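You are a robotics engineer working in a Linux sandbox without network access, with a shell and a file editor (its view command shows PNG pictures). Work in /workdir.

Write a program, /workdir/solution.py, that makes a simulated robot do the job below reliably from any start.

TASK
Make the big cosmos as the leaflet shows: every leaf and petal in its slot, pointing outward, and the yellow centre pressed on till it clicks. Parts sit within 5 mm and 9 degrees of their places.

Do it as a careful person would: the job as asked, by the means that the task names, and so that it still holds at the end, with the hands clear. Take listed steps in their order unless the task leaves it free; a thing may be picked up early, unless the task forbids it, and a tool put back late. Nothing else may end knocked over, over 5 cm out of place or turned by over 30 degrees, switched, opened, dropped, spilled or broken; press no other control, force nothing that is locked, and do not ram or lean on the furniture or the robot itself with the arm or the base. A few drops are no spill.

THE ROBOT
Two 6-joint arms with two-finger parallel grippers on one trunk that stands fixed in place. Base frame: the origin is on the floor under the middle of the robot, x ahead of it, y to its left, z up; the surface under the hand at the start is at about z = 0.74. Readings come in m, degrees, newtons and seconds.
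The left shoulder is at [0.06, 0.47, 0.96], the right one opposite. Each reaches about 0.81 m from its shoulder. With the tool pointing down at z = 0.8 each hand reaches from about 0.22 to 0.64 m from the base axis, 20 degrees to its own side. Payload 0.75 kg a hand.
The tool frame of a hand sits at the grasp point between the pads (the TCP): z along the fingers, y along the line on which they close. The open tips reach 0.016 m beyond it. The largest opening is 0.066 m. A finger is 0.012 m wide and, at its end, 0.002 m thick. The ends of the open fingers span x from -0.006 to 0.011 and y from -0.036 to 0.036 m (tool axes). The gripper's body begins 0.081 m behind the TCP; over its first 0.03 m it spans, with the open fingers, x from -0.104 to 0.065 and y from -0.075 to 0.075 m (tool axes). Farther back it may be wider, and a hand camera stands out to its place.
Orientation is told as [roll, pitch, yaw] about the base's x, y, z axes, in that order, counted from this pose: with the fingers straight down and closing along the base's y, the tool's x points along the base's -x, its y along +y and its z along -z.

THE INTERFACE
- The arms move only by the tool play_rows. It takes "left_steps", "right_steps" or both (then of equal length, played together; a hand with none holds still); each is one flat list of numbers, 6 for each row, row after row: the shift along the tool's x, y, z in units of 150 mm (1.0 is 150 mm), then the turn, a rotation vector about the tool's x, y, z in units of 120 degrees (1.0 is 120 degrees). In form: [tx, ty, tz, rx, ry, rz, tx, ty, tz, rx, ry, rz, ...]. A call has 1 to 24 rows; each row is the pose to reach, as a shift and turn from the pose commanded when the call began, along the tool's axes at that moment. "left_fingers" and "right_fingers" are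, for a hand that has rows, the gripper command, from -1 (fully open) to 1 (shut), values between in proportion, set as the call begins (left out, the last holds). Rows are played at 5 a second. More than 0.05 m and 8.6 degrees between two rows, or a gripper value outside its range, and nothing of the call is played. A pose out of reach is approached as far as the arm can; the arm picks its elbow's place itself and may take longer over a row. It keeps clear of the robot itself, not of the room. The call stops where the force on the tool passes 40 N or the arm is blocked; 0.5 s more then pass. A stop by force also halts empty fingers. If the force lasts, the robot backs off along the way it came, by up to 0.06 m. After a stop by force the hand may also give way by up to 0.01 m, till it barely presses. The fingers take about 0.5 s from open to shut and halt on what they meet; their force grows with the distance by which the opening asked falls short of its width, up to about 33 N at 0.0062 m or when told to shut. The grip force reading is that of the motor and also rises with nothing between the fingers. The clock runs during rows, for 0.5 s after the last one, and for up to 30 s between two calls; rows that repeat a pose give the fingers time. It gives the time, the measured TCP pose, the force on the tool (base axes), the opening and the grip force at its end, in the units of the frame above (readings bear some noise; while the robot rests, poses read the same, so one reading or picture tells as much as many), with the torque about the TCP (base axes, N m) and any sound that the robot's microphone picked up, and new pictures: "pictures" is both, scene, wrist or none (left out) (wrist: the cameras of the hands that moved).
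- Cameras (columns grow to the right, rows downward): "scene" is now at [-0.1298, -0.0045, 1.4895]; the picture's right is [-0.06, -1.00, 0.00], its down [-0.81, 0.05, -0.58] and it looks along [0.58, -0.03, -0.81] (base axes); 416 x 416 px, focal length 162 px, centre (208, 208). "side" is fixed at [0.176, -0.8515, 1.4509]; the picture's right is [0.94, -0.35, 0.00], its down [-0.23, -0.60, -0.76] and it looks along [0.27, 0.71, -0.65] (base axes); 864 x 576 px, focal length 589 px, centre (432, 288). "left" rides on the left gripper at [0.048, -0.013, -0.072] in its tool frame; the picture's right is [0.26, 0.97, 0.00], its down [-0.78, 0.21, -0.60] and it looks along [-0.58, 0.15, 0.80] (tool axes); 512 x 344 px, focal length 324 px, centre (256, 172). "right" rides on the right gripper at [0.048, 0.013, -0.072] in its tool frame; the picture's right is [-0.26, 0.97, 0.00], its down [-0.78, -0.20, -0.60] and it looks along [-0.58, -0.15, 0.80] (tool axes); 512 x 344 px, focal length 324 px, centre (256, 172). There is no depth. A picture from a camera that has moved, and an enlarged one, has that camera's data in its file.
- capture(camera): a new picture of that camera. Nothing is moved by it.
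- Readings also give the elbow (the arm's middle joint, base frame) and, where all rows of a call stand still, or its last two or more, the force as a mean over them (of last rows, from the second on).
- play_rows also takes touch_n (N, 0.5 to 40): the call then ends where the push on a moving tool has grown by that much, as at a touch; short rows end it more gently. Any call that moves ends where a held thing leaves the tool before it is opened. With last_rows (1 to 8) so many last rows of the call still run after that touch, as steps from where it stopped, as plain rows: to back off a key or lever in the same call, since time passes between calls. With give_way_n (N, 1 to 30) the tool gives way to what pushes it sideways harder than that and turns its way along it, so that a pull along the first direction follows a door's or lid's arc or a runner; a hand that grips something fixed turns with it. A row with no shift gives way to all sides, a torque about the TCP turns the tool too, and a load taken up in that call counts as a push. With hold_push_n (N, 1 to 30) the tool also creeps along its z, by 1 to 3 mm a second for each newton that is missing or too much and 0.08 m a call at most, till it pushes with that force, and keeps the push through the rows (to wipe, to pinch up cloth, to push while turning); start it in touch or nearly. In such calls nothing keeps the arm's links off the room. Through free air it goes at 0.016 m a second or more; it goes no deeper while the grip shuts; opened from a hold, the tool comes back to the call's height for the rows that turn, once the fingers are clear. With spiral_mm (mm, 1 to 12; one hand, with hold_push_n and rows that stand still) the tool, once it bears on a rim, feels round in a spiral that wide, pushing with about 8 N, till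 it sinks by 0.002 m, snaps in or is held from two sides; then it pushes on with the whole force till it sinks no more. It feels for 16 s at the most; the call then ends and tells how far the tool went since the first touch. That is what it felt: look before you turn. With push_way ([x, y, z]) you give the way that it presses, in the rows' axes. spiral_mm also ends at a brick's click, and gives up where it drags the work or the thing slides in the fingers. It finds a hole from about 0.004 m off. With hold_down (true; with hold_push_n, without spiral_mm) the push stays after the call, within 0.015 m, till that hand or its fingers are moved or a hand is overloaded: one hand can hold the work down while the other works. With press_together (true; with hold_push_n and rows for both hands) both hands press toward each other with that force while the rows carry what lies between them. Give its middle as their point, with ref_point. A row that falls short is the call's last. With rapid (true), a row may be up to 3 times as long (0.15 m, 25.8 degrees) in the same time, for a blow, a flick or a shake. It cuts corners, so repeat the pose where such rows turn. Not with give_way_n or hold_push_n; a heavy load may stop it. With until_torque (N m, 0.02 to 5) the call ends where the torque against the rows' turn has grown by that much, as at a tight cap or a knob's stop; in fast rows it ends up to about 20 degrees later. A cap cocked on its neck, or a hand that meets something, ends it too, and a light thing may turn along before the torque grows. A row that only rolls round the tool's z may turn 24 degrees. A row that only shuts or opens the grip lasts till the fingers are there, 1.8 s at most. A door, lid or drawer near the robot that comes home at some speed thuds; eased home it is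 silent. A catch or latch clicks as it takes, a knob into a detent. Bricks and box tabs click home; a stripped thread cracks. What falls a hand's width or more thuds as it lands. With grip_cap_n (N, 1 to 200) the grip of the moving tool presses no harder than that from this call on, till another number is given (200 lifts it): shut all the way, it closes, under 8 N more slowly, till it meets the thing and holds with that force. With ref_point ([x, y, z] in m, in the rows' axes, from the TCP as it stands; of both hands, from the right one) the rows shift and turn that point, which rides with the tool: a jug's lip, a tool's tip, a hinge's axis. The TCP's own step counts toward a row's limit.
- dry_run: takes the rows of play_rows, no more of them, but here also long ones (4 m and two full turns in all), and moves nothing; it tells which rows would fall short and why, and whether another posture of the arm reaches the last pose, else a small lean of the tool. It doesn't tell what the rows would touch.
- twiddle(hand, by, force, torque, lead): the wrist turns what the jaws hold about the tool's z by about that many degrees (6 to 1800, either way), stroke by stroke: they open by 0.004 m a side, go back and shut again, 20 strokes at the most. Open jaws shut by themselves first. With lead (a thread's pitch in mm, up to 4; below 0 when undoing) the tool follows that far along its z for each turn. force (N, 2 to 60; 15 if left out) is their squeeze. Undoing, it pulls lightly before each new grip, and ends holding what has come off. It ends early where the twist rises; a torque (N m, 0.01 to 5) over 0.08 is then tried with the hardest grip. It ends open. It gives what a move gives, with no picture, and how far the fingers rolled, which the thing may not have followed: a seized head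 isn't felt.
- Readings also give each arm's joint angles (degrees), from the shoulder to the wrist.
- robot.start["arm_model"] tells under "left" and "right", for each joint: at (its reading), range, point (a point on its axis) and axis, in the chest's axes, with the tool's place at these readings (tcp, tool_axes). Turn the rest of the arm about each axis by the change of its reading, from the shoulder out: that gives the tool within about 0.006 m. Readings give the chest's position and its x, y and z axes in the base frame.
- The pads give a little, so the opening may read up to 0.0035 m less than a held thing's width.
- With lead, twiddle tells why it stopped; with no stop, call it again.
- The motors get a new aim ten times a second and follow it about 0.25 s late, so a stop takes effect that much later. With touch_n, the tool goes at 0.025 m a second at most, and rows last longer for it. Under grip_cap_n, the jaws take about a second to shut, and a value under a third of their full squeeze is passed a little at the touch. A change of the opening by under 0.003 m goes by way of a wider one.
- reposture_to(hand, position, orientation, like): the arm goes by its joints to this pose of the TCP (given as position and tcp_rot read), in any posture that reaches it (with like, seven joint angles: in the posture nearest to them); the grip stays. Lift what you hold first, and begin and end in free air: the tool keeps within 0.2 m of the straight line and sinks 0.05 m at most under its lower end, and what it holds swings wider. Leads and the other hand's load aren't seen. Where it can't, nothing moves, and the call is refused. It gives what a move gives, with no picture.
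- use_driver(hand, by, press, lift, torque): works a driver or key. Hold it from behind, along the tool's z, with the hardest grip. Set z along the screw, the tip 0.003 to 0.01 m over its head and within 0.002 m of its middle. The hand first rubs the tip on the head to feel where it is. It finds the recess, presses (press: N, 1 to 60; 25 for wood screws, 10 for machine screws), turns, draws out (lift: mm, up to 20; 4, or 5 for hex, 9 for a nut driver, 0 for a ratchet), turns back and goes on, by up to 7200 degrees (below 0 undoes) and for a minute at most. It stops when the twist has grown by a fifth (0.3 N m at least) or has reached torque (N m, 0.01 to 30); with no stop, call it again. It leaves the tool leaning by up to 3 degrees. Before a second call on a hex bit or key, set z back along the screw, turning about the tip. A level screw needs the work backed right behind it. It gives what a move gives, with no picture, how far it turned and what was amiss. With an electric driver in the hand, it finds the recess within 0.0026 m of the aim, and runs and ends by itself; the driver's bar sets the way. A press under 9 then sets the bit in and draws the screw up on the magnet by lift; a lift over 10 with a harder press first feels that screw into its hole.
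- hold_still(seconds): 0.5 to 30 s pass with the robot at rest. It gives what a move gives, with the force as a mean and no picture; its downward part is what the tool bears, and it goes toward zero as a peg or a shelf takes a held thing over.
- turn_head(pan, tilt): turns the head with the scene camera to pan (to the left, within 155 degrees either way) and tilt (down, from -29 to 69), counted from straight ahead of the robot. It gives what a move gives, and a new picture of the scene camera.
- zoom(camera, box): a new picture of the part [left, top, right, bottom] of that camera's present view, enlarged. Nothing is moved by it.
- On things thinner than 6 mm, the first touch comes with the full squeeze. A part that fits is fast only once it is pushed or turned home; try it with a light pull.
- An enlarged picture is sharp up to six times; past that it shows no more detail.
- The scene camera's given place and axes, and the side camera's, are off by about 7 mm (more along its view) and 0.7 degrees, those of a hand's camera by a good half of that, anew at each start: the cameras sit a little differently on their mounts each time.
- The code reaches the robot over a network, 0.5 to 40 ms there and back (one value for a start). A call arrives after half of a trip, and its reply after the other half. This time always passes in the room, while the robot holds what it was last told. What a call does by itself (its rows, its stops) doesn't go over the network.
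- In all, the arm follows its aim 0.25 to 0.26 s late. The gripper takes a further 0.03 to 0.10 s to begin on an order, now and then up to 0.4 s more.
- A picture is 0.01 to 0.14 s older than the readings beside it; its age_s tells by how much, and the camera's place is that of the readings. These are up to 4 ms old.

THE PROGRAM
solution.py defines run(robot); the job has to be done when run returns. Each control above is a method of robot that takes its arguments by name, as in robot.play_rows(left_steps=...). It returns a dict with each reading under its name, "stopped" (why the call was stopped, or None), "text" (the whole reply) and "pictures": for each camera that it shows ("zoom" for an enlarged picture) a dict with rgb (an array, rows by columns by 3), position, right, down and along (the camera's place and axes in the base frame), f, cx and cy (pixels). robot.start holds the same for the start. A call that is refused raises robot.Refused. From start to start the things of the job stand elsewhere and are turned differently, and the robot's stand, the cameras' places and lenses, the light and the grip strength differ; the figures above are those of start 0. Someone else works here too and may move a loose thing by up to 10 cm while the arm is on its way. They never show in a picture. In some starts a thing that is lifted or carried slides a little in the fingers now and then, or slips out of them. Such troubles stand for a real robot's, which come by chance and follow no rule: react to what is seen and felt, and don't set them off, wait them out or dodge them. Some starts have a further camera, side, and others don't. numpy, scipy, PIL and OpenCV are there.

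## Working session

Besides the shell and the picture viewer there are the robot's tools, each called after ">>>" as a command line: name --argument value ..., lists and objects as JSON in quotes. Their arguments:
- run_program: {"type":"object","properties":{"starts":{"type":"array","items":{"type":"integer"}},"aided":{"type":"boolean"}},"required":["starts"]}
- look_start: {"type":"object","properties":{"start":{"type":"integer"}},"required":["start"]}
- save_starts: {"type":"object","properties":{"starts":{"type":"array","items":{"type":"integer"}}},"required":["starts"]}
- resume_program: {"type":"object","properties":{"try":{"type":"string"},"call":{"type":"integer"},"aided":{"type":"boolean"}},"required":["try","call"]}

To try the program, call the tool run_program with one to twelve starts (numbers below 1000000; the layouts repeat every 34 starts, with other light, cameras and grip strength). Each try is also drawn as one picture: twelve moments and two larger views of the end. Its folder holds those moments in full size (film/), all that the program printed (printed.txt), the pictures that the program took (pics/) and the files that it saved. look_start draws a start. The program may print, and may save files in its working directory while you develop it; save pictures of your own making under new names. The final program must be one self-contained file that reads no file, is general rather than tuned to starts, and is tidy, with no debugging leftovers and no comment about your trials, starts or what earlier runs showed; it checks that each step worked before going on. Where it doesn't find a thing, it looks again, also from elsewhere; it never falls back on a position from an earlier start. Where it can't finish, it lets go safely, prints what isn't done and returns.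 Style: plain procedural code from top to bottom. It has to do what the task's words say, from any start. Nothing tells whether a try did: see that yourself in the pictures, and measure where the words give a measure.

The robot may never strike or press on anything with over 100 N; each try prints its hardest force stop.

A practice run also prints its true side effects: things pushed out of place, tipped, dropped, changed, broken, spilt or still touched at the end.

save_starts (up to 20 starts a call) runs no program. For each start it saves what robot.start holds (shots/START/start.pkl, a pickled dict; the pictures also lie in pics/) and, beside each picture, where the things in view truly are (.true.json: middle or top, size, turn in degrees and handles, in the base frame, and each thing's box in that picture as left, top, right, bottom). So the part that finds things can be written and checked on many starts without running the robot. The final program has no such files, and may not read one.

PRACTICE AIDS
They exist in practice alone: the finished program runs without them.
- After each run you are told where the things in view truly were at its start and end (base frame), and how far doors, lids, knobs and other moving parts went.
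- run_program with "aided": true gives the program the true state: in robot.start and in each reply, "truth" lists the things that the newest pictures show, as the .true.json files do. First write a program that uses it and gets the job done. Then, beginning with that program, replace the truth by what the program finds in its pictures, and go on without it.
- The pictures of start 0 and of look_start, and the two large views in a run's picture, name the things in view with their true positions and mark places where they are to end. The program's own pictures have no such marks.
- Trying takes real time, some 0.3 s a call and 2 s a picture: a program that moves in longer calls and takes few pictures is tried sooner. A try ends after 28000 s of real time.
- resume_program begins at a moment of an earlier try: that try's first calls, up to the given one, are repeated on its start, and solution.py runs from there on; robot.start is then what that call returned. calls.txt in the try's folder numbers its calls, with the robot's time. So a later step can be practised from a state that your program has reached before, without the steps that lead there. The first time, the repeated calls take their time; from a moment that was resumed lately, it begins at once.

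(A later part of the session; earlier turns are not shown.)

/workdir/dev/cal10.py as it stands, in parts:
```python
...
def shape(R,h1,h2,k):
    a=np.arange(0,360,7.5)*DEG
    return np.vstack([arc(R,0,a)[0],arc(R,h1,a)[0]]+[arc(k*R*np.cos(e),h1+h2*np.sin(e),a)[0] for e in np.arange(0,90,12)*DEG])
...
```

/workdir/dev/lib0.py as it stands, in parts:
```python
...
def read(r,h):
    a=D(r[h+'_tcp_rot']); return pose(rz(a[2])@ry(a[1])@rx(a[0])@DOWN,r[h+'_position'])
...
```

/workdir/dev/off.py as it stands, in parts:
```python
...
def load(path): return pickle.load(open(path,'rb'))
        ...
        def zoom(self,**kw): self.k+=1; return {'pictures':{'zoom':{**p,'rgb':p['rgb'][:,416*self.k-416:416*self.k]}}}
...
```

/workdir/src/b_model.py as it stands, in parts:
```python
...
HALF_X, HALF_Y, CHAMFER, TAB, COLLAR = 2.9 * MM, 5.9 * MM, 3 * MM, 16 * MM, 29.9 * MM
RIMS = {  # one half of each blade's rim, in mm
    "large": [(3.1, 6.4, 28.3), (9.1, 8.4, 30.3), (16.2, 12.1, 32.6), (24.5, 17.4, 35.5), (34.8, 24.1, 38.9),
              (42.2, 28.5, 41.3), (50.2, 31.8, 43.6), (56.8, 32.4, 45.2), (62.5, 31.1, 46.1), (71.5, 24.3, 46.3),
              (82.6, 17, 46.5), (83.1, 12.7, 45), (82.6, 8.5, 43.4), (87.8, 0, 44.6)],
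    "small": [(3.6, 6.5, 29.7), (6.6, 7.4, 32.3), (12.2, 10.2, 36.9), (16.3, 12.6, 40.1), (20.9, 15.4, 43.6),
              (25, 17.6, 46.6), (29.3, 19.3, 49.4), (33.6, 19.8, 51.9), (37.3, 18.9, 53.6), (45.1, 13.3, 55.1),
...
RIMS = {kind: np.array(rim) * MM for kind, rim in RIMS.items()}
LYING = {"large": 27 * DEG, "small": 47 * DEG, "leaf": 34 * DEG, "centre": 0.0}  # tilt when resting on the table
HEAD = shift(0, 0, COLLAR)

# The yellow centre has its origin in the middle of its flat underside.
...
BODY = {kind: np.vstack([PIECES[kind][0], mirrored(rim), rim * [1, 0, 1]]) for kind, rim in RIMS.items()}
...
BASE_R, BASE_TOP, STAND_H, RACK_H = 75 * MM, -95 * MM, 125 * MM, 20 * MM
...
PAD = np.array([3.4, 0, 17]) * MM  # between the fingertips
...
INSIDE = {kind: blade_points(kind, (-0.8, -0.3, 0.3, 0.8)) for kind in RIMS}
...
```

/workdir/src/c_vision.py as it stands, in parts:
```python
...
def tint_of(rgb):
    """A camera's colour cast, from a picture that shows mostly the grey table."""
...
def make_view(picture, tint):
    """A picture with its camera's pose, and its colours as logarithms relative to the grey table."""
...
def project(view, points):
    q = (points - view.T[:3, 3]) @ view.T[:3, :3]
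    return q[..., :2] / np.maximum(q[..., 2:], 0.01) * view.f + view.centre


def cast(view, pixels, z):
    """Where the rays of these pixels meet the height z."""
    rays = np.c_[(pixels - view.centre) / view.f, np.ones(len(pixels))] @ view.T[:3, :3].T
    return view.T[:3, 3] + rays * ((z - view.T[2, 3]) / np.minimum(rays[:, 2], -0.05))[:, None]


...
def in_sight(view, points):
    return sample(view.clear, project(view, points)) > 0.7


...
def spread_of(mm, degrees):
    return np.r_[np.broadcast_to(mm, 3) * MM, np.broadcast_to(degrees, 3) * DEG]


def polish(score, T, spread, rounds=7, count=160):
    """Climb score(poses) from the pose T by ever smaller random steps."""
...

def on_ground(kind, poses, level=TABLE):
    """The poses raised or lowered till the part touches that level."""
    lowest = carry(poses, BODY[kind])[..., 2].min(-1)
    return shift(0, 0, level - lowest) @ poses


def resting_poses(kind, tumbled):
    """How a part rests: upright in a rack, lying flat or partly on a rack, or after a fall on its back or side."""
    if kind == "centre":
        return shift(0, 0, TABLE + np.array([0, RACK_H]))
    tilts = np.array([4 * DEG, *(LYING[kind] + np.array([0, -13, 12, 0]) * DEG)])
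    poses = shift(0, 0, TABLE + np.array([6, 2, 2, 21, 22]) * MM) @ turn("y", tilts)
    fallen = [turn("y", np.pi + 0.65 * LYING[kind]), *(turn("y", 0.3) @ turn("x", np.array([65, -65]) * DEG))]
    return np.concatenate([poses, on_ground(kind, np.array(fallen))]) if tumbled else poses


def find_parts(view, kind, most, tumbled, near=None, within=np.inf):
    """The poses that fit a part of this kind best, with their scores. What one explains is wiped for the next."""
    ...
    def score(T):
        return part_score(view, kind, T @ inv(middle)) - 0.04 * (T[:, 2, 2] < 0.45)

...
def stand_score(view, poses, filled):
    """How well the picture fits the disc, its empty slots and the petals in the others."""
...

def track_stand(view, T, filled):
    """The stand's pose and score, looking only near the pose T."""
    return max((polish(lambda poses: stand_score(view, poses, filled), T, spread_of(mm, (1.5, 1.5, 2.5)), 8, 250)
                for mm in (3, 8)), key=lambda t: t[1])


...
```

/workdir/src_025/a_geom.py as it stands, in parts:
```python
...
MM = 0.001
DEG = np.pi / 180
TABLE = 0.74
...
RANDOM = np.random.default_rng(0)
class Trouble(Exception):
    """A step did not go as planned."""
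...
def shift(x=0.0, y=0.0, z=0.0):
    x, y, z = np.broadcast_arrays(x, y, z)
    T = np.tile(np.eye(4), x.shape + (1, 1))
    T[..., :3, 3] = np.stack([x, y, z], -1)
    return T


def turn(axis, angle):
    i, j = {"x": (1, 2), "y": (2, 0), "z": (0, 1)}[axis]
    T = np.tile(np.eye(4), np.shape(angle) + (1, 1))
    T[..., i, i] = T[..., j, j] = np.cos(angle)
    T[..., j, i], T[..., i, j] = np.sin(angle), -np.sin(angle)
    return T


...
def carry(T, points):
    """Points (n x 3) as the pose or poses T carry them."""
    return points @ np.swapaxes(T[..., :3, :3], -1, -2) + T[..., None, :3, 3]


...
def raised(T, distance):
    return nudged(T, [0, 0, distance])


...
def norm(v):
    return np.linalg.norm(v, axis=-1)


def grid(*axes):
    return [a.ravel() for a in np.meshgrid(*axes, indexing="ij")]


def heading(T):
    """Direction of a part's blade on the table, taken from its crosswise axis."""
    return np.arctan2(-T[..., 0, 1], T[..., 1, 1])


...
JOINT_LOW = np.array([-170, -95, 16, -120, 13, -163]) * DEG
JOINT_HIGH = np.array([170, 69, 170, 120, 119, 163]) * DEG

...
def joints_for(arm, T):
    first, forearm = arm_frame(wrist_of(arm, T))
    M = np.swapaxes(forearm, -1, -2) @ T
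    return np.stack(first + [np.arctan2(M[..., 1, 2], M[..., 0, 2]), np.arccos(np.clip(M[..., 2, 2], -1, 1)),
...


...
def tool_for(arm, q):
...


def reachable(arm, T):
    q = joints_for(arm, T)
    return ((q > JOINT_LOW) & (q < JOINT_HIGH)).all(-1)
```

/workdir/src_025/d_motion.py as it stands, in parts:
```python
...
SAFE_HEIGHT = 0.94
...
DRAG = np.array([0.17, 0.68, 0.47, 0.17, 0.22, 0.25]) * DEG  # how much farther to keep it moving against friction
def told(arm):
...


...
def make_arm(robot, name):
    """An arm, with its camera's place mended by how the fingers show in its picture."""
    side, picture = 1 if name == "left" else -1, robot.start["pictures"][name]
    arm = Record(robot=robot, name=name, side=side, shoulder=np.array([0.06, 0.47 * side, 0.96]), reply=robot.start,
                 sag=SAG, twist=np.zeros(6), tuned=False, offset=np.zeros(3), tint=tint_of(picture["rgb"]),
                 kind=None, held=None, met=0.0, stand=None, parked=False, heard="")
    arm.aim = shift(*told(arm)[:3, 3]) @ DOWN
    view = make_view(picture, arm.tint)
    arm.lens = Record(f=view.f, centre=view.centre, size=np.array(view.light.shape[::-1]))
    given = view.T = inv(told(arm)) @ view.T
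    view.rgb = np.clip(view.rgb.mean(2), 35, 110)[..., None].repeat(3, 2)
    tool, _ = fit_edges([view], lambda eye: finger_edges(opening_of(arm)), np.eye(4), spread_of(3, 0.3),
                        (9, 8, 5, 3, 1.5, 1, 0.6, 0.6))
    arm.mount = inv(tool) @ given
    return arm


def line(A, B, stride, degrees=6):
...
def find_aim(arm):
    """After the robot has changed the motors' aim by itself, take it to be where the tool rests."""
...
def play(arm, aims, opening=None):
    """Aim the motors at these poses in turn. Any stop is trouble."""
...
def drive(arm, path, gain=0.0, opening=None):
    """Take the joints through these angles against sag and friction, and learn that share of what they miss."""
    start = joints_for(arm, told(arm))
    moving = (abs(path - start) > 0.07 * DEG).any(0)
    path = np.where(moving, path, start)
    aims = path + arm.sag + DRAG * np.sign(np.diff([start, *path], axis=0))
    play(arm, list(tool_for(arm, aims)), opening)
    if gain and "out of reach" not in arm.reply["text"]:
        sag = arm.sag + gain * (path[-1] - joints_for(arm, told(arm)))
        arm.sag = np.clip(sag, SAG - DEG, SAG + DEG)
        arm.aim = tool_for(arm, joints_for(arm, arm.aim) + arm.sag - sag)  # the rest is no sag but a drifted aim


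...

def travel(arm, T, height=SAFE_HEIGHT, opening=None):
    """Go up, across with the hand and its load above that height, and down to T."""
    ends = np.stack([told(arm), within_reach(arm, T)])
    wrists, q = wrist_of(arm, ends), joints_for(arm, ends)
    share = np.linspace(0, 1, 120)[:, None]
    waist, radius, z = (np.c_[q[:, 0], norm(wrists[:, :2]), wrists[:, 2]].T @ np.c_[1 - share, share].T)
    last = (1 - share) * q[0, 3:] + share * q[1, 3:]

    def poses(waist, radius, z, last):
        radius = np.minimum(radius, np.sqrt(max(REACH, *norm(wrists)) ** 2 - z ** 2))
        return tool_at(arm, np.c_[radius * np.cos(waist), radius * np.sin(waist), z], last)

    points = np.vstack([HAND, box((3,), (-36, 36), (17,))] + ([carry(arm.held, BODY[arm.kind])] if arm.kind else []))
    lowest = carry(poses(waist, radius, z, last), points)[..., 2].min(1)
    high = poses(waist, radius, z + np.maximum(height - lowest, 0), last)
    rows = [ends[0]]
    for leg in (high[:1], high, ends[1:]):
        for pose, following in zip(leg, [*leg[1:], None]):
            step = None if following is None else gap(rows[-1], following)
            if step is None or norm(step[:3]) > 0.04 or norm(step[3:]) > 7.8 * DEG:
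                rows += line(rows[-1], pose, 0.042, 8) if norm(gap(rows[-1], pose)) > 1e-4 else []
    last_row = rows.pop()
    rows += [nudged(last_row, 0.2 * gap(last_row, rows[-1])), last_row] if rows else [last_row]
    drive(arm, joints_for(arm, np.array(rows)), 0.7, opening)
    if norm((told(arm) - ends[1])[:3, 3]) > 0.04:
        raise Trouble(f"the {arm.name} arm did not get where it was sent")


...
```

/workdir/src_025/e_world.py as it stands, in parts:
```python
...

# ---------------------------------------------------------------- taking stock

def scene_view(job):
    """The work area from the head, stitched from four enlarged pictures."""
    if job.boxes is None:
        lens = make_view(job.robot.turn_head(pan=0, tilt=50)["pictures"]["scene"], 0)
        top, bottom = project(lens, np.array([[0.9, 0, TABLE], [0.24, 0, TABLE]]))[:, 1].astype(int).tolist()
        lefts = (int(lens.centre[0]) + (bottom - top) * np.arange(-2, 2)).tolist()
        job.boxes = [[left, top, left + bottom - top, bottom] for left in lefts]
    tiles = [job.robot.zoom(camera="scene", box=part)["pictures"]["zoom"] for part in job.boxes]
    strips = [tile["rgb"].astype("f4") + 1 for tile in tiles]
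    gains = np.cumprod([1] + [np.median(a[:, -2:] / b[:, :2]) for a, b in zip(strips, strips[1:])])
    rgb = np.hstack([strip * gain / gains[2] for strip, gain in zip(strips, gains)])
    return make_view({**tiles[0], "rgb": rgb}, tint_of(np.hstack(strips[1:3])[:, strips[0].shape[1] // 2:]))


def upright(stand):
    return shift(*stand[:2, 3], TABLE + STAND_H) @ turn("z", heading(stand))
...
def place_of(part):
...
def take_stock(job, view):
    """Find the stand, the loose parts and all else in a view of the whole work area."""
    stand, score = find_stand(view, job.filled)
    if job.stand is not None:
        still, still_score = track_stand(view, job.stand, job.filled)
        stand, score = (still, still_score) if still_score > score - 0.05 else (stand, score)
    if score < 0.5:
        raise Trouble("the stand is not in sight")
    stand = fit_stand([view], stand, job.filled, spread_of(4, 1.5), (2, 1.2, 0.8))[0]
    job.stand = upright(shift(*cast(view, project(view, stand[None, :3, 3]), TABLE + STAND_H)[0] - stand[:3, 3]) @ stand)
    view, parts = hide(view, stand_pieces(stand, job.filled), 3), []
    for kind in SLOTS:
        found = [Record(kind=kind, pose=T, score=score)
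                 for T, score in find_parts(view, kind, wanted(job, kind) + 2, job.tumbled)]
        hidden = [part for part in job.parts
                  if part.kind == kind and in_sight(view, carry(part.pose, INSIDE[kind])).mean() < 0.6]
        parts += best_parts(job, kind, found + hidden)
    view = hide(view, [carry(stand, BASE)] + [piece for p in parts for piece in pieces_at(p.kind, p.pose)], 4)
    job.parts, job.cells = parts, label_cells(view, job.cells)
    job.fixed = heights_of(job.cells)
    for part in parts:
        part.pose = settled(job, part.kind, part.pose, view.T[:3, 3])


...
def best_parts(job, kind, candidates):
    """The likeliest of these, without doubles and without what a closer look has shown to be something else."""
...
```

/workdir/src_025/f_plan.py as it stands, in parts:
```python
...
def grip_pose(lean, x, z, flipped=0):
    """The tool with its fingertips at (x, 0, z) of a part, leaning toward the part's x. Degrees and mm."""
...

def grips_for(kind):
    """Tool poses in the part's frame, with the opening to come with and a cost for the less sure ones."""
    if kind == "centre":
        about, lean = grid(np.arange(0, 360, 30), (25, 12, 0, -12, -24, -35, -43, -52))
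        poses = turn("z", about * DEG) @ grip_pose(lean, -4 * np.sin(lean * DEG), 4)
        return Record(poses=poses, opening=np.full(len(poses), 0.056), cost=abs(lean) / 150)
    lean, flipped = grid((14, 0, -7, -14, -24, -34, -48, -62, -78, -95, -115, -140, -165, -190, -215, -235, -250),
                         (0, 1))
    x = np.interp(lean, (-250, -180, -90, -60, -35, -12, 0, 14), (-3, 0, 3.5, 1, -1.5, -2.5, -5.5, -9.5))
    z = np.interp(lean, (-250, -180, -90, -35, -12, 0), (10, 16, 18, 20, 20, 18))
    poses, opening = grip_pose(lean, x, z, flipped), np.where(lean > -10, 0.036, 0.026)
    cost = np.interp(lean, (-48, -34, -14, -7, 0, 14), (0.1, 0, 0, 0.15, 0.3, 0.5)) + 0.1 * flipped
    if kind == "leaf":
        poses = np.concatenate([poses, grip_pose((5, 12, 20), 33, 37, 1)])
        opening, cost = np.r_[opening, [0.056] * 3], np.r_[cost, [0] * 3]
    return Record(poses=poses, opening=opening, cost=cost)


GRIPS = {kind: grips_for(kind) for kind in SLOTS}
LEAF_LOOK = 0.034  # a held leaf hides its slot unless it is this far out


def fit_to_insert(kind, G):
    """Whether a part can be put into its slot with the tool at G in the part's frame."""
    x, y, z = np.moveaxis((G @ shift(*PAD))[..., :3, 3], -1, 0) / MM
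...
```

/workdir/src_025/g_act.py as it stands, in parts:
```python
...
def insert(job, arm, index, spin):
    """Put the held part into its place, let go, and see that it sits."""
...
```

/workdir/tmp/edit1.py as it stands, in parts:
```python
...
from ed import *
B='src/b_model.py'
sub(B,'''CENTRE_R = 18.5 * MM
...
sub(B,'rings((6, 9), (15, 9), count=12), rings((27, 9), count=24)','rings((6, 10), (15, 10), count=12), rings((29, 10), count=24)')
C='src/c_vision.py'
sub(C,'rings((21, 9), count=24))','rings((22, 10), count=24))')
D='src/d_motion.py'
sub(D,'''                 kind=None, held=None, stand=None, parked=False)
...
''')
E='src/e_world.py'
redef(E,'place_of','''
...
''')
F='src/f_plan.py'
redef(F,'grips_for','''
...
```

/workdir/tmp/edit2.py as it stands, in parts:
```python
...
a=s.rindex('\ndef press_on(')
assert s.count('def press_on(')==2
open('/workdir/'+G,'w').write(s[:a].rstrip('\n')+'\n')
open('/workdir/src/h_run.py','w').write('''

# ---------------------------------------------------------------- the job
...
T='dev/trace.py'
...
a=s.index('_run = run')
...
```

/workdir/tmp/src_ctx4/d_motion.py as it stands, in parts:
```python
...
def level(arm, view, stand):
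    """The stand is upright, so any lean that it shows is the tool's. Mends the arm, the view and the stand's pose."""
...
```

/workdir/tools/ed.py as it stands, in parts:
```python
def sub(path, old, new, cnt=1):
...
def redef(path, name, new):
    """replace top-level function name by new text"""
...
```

```bash
cd /workdir; grep -oh "shut-\?[0-9.]*" runs/025*/dev.txt | sort | uniq -c | sort -k2.5n | head -8; python - <<'E'
import sys; sys.path.insert(0,'tools')
from ed import *
# ---- geometry
sub('src/a_geom.py','JOINT_HIGH = np.array([170, 69, 170, 120, 119, 163]) * DEG','JOINT_HIGH = np.array([170, 67, 170, 120, 119, 163]) * DEG')
redef('src/a_geom.py','reachable','''
def joint_room(arm, T):
    """How far the joints stay from their limits."""
    q = joints_for(arm, T)
    return np.minimum(q - JOINT_LOW, JOINT_HIGH - q).min(-1)
''')
sub('src/b_model.py','''HEAD = shift(0, 0, COLLAR)
''','''FALLEN = {"large": (31, 63, 194), "small": (40, 67, 211), "leaf": (45, 60, 204)}  # keeled over, on its side, its back
HEAD = shift(0, 0, COLLAR)
''')
# ---- vision
redef('src/c_vision.py','resting_poses','''
def resting_poses(kind, tumbled):
    """How a part rests: upright in a rack, lying on the table or a rack, or as it may after a fall."""
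    if kind == "centre":
        return shift(0, 0, TABLE + np.array([0, RACK_H]))
    tilts = np.array([4 * DEG, *(LYING[kind] + np.array([0, -13, 12, 0]) * DEG)])
    poses = shift(0, 0, TABLE + np.array([6, 2, 2, 21, 22]) * MM) @ turn("y", tilts)
    keel, side, back = np.array(FALLEN[kind]) * DEG
    fallen = turn("x", [keel, -keel, side, -side, 0]) @ turn("y", [*tilts[[1, 1]], -np.pi / 2, -np.pi / 2, back])
    return np.concatenate([poses, on_ground(kind, fallen)]) if tumbled else poses
''')
sub('src/c_vision.py','''def on_ground(kind, poses, level=TABLE):
    """The poses raised or lowered till the part touches that level."""
    lowest = carry(poses, BODY[kind])[..., 2].min(-1)
    return shift(0, 0, level - lowest) @ poses
''','''def on_ground(kind, poses, level=TABLE):
    """The poses raised or lowered till the part touches that level."""
    return shift(0, 0, level - carry(poses, BODY[kind])[..., 2].min(-1)) @ poses
''')
sub('src/c_vision.py','- 0.04 * (T[:, 2, 2] < 0.45)','- 0.03 * (T[:, 2, 2] < 0.3) - 0.03 * abs(T[:, 2, 1])')
redef('src/c_vision.py','track_stand','''
def track_stand(view, T, filled, mm):
    """The stand's pose and score, looking only near the pose T."""
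    return polish(lambda poses: stand_score(view, poses, filled), T, spread_of(mm, (1.5, 1.5, 2.5)), 8, 250)
''')
sub('src/e_world.py','track_stand(view, job.stand, job.filled)','track_stand(view, job.stand, job.filled, 4)')
# ---- motion
sub('src/d_motion.py','kind=None, held=None, met=0.0, stand=None, parked=False, heard="")','kind=None, held=None, thin=False, met=0.0, stand=None, parked=False, heard="")')
sub('src/d_motion.py','''    path = np.where(moving, path, start)
    aims = path + arm.sag + DRAG * np.sign(np.diff([start, *path], axis=0))
    play(arm, list(tool_for(arm, aims)), opening)
''','''    path = np.where(moving, path, start)
    steps = np.diff([start, *path], axis=0)
    if abs(steps).max() > 1 or abs(path[-1, [3, 5]]).max() > 173 * DEG:
        raise Trouble(f"the {arm.name} wrist can't turn that far")
    play(arm, list(tool_for(arm, path + arm.sag + DRAG * np.sign(steps))), opening)
''')
sub('src/d_motion.py','''def travel(arm, T, height=SAFE_HEIGHT, opening=None):
    """Go up, across with the hand and its load above that height, and down to T."""
''','''def unflip(arm):
    """Bring a wrist that has flipped over back to its usual posture, high above the table."""
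    play(arm, [raised(arm.aim, max(1.1 - arm.aim[2, 3], 0))])
    waist = float(joints_for(arm, told(arm))[0])
    place = arm.shoulder + [0.35 * np.cos(waist), 0.35 * np.sin(waist), 0.14]
    arm.reply = arm.robot.reposture_to(hand=arm.name, position=place.tolist(), orientation=[0, 0, waist / DEG],
                                       like=[-arm.side * waist / DEG, 10, 0, 70, 0, 100, 0])
    find_aim(arm)


def travel(arm, T, height=SAFE_HEIGHT, opening=None):
    """Go up, across with the hand and its load above that height, and gently down to T."""
    if arm.reply[arm.name + "_joint angles"][5] < 2:
        unflip(arm)
''')
sub('src/d_motion.py','''    for leg in (high[:1], high, ends[1:]):
''','''    for leg, stride in ((high[:1], 0.042), (high, 0.042), (ends[1:], 0.024)):
''')
sub('src/d_motion.py','line(rows[-1], pose, 0.042, 8)','line(rows[-1], pose, stride, 8)')
# ---- world
redef('src/e_world.py','scene_view','''
def scene_view(job):
    """The work area from the head, stitched from four enlarged pictures."""
    if job.boxes is None:
        lens = make_view(job.robot.turn_head(pan=0, tilt=job.tilt)["pictures"]["scene"], 0)
        top, bottom = project(lens, np.array([[0.9, 0, TABLE], [0.24, 0, TABLE]]))[:, 1].astype(int).tolist()
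        middle = lens.light.shape[1] // 2
        size = min(bottom - top, middle // 2)
        job.boxes = [[middle + k * size, bottom - size, middle + (k + 1) * size, bottom] for k in range(-2, 2)]
    tiles = [job.robot.zoom(camera="scene", box=part)["pictures"]["zoom"] for part in job.boxes]
    strips = [tile["rgb"].astype("f4") + 1 for tile in tiles]
    gains = np.cumprod([1] + [np.median(a[:, -2:] / b[:, :2]) for a, b in zip(strips, strips[1:])])
    rgb = np.hstack([strip * gain / gains[2] for strip, gain in zip(strips, gains)])
    return make_view({**tiles[0], "rgb": rgb}, tint_of(np.hstack(strips[1:3])[:, strips[0].shape[1] // 2:]))
''')
sub('src/e_world.py','''        raise Trouble("the stand is not in sight")
''','''        job.boxes, job.tilt = None, RANDOM.uniform(42, 58)
        raise Trouble("the stand is not in sight")
''')
sub('src/e_world.py','''    job.stand = upright(shift(*cast(view, project(view, stand[None, :3, 3]), TABLE + STAND_H)[0] - stand[:3, 3]) @ stand)
''','''    job.stand = shift(*cast(view, project(view, stand[None, :3, 3]), TABLE + STAND_H)[0]) @ turn("z", heading(stand))
''')
redef('src/e_world.py','upright','')
sub('src/e_world.py','''        hidden = [part for part in job.parts
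                  if part.kind == kind and in_sight(view, carry(part.pose, INSIDE[kind])).mean() < 0.6]
        parts += best_parts(job, kind, found + hidden)
''','''        known = [part for part in job.parts if part.kind == kind and (
                 in_sight(view, carry(part.pose, INSIDE[kind])).mean() < 0.6
                 or part.score >= SEEN_CLOSELY and any(norm(place_of(part) - place_of(new)) < 0.02 for new in found))]
        parts += best_parts(job, kind, found + known)
''')
sub('src/e_world.py','''# ---------------------------------------------------------------- taking stock
''','''# ---------------------------------------------------------------- taking stock

SEEN_CLOSELY = 1.1  # the score of a part whose pose a hand's camera has mended

''')
E
sed -n 55,85p src/e_world.py
```

```text
      1 shut10.1
      1 shut10.4
      1 shut10.5
      1 shut11.3
      1 shut11.5
      1 shut11.8
      1 shut12.0
      1 shut12.8


# ---------------------------------------------------------------- taking stock

SEEN_CLOSELY = 1.1  # the score of a part whose pose a hand's camera has mended


def scene_view(job):
    """The work area from the head, stitched from four enlarged pictures."""
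    if job.boxes is None:
        lens = make_view(job.robot.turn_head(pan=0, tilt=job.tilt)["pictures"]["scene"], 0)
        top, bottom = project(lens, np.array([[0.9, 0, TABLE], [0.24, 0, TABLE]]))[:, 1].astype(int).tolist()
        middle = lens.light.shape[1] // 2
        size = min(bottom - top, middle // 2)
        job.boxes = [[middle + k * size, bottom - size, middle + (k + 1) * size, bottom] for k in range(-2, 2)]
    tiles = [job.robot.zoom(camera="scene", box=part)["pictures"]["zoom"] for part in job.boxes]
    strips = [tile["rgb"].astype("f4") + 1 for tile in tiles]
    gains = np.cumprod([1] + [np.median(a[:, -2:] / b[:, :2]) for a, b in zip(strips, strips[1:])])
    rgb = np.hstack([strip * gain / gains[2] for strip, gain in zip(strips, gains)])
    return make_view({**tiles[0], "rgb": rgb}, tint_of(np.hstack(strips[1:3])[:, strips[0].shape[1] // 2:]))


def stand_pieces(stand, filled):
    return [carry(stand, piece) for piece in (STEM, DISC)] + seated_pieces(stand, filled)


def middle_of(kind, T):
    return carry(T, MIDDLE[kind][None])[0]


def place_of(part):
```

```bash
cd /workdir; grep -oh "shut-\?[0-9.]*" runs/02*/dev.txt | sed 's/shut//' | sort -n | uniq -c | head -8; python tools/takes.py 025 | tail -45; cat start0/pics/000_scene.json | head -30 | tr -d '\n '; python - <<'E'
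import pickle,glob
print([ (round(p['cx']),round(p['f'])) for p in (pickle.load(open(f,'rb'))['pictures']['scene'] for f in glob.glob('/workdir/shots/*/start.pkl'))])
E
```

```text
      4 0.0
      1 0.2
      2 2.0
      1 2.1
      1 10.1
      1 10.4
      4 10.5
     20 10.6
-95     0:JL. | 5: | 18: | 28: | 38:
-78     0:. | 5:JL. | 18: | 28: | 38:
-62     0:. | 5: | 18: | 28:. | 38:
-34     0:...................... | 5:w.. | 18:..LL | 28:B | 38:
-24     0:.............. | 5:. | 18: | 28: | 38:L
-14     0:..............L....... | 5: | 18:.wJ | 28: | 38:ML
-7      0:.........L | 5:B | 18:BB. | 28:. | 38:
-0      0:w | 5: | 18: | 28: | 38:
14      0: | 5:wB | 18: | 28: | 38:
blade   0:.....L... | 5:B | 18: | 28: | 38:
centre  0:... | 5: | 18: | 28: | 38:
-78f    0: | 5:J | 18: | 28: | 38:
-48f    0:B | 5: | 18: | 28: | 38:
-34f    0:. | 5: | 18: | 28: | 38:
-24f    0:. | 5: | 18: | 28: | 38:M
-7f     0: | 5:. | 18: | 28: | 38:
-0f     0:. | 5: | 18: | 28:M | 38:
14f     0:JJ | 5: | 18: | 28: | 38:
{"position":[-0.1298,-0.0045,1.4895],"right":[-0.0592,-0.9982,0.0],"down":[-0.8132,0.0482,-0.58],"along":[0.579,-0.0343,-0.8146],"f":161.8,"cx":208.0,"cy":208.0,"age_s":0.088}[(208, 190), (208, 162), (208, 178), (208, 204), (208, 214), (208, 156), (208, 216), (208, 181), (208, 169), (208, 168), (208, 198), (208, 164), (208, 162), (208, 180), (208, 204), (208, 214), (208, 182), (208, 170), (208, 208), (208, 182)]
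```

```bash
cd /workdir; grep -H "shut2\.[01] " runs/02*/dev.txt | cut -c1-420
```

```text
runs/020_start2/dev.txt:[294s/164] TAKE left leaf [425. -75.] tilt34 grip 5f[33.  0. 37.] askew0 cost0.23 w0.576 see #35 [0.81] [17. -9.  1.  0.  1.  2.] fol #36 0.91 [-4.  4. -7. -0. -1. -0.] fol #37 0.93 [ 1.  0. -0.  0.  0. -0.] at [ 2.1  3.  -5.6] shut2.1 
runs/020_start2/dev.txt:[465s/276] TAKE left leaf [ 398. -115.] tilt27 grip 20f[33.  0. 37.] askew12 cost0.73 w0.502 see #45 [0.6] [22. -7. -8. -1.  2. -0.] fol #46 0.32 [ 2. -1. -5. -1. -2. -0.] fol #47 0.32 [-0.  0.  1. -2. -1.  1.] at [ -1.8   3.8 -10.4] shut2.0 
runs/020_start2/dev.txt:      [[ [] aim [-59.   44.8  82.2 -10.8   8.9  -6.4] lag [ 0.1 -0.6 -0.6 -3.1 -0.6  2.8] sag [ 0.3 -1.6  0.4 -0.9 -0.9  0.6] ]] fol #55 0.25 [-1.  3.  1.  6.  3. -1.] fol #56 0.28 [-0. -1. -1. -0. -0.  0.] at [-0.6  0.3 -0.2] shut2.0 
```

```bash
cd /workdir; python - <<'E'
import sys; sys.path.insert(0,'tools')
from ed import *
sub('src/d_motion.py','held=None, thin=False, ','held=None, ')
F='src/f_plan.py'
redef(F,'grips_for','''
def grips_for(kind):
    """Tool poses in the part's frame, with the opening to come with and a cost for the less sure ones."""
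    if kind == "centre":
        about, lean = grid(np.arange(0, 360, 30), (25, 12, 0, -12, -24, -35, -43, -52))
        poses = turn("z", about * DEG) @ grip_pose(lean, -4 * np.sin(lean * DEG), 4)
        return Record(poses=poses, opening=np.full(len(poses), 0.056), cost=abs(lean) / 150)
    lean, flipped = grid((0, -7, -14, -24, -34, -48, -62, -78, -95, -115, -140, -165, -190, -215, -235, -250), (0, 1))
    x = np.interp(lean, (-250, -180, -90, -60, -35, -12, 0), (-3, 0, 3.5, 1, -1.5, -2.5, -5.5))
    z = np.interp(lean, (-250, -180, -90, -35, -12, 0), (10, 16, 18, 20, 20, 18))
    by_collar = (grip_pose(lean, x, z, flipped), np.where(lean > -10, 0.036, 0.026),
                 np.interp(lean, (-48, -34, -14, -7, 0), (0.1, 0, 0, 0.2, 0.5)) + 0.1 * flipped)
    lean, flipped = grid((-120, -90, -60, 60, 90, 120), (0, 1))
    by_tab = turn("z", np.pi / 2) @ grip_pose(lean, -np.sign(lean), 9, flipped), 0.02, 0.4
    x, y, z = RIMS[kind][RIMS[kind][:, 1].argmax()]
    sideways = shift(x, 0, z - 2 * MM) @ turn("y", 9 * DEG - LYING[kind] * 0.8) @ turn("z", np.pi / 2)
    lean, flipped, side = grid((-25, 0, 25), (0, 1), (1, -1))
    by_rim = (sideways @ turn("y", side * np.pi / 2) @ turn("z", np.pi / 2)
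              @ grip_pose(lean, 0, y / MM - 17, flipped), 0.032, 0.3)
    ways = [by_collar, by_tab, by_rim] + [(grip_pose((5, 12, 20), 33, 37, 1), 0.056, 0)] * (kind == "leaf")
    poses, opening, cost = ([way[k] if k == 0 else np.broadcast_to(way[k], len(way[0])) for way in ways]
                            for k in range(3))
    return Record(poses=np.concatenate(poses), opening=np.hstack(opening), cost=np.hstack(cost))
''')
E
python - <<'E'
exec(open('/workdir/dev/off.py').read())
for k,r in RIMS.items():
    i=r[:,1].argmax(); print(k,r[i]/MM,'slope',np.degrees(np.arctan2(r[i+1,2]-r[i-2,2],r[i+1,0]-r[i-2,0])),np.degrees(np.arctan(np.polyfit(r[:-2,0],r[:-2,2],1)[0])), np.degrees(np.arctan2(r[-1,2]-r[0,2],r[-1,0]-r[0,0])))
    g=GRIPS[k]
    for P in g.poses[44:56:2]: print('  tip',(P@shift(*PAD))[:3,3]/MM,'z',P[:3,2].round(2),'y',P[:3,1].round(2))
E
```

```text
large [56.8 32.4 45.2] slope 13.303430435624136 12.93720897151134 10.893053758584406
  tip [56.8 15.4 43.2] z [-0.4 -0.9 -0.1] y [-0.2 -0.   1. ]
  tip [56.8 15.4 43.2] z [-0.4 -0.9 -0.1] y [ 0.2  0.  -1. ]
  tip [56.8 15.4 43.2] z [-0. -1. -0.] y [-0.2 -0.   1. ]
  tip [56.8 15.4 43.2] z [-0. -1. -0.] y [ 0.2  0.  -1. ]
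  tip [56.8 15.4 43.2] z [ 0.4 -0.9  0.1] y [-0.2 -0.   1. ]
  tip [56.8 15.4 43.2] z [ 0.4 -0.9  0.1] y [ 0.2  0.  -1. ]
small [33.6 19.8 51.9] slope 29.64445058557817 29.33986939400607 27.040523909525866
  tip [33.6  2.8 49.9] z [-0.4 -0.9 -0.2] y [-0.5 -0.   0.9]
  tip [33.6  2.8 49.9] z [-0.4 -0.9 -0.2] y [ 0.5  0.  -0.9]
  tip [33.6  2.8 49.9] z [-0. -1. -0.] y [-0.5 -0.   0.9]
  tip [33.6  2.8 49.9] z [-0. -1. -0.] y [ 0.5  0.  -0.9]
  tip [33.6  2.8 49.9] z [ 0.4 -0.9  0.2] y [-0.5 -0.   0.9]
  tip [33.6  2.8 49.9] z [ 0.4 -0.9  0.2] y [ 0.5  0.  -0.9]
leaf [32.9 20.4 45.7] slope 22.418892055865427 20.617966475284167 16.23952990862207
  tip [32.9  3.4 43.7] z [-0.4 -0.9 -0.1] y [-0.3 -0.   0.9]
  tip [32.9  3.4 43.7] z [-0.4 -0.9 -0.1] y [ 0.3  0.  -0.9]
  tip [32.9  3.4 43.7] z [-0. -1. -0.] y [-0.3 -0.   0.9]
  tip [32.9  3.4 43.7] z [-0. -1. -0.] y [ 0.3  0.  -0.9]
  tip [32.9  3.4 43.7] z [ 0.4 -0.9  0.1] y [-0.3 -0.   0.9]
  tip [32.9  3.4 43.7] z [ 0.4 -0.9  0.1] y [ 0.3  0.  -0.9]
```

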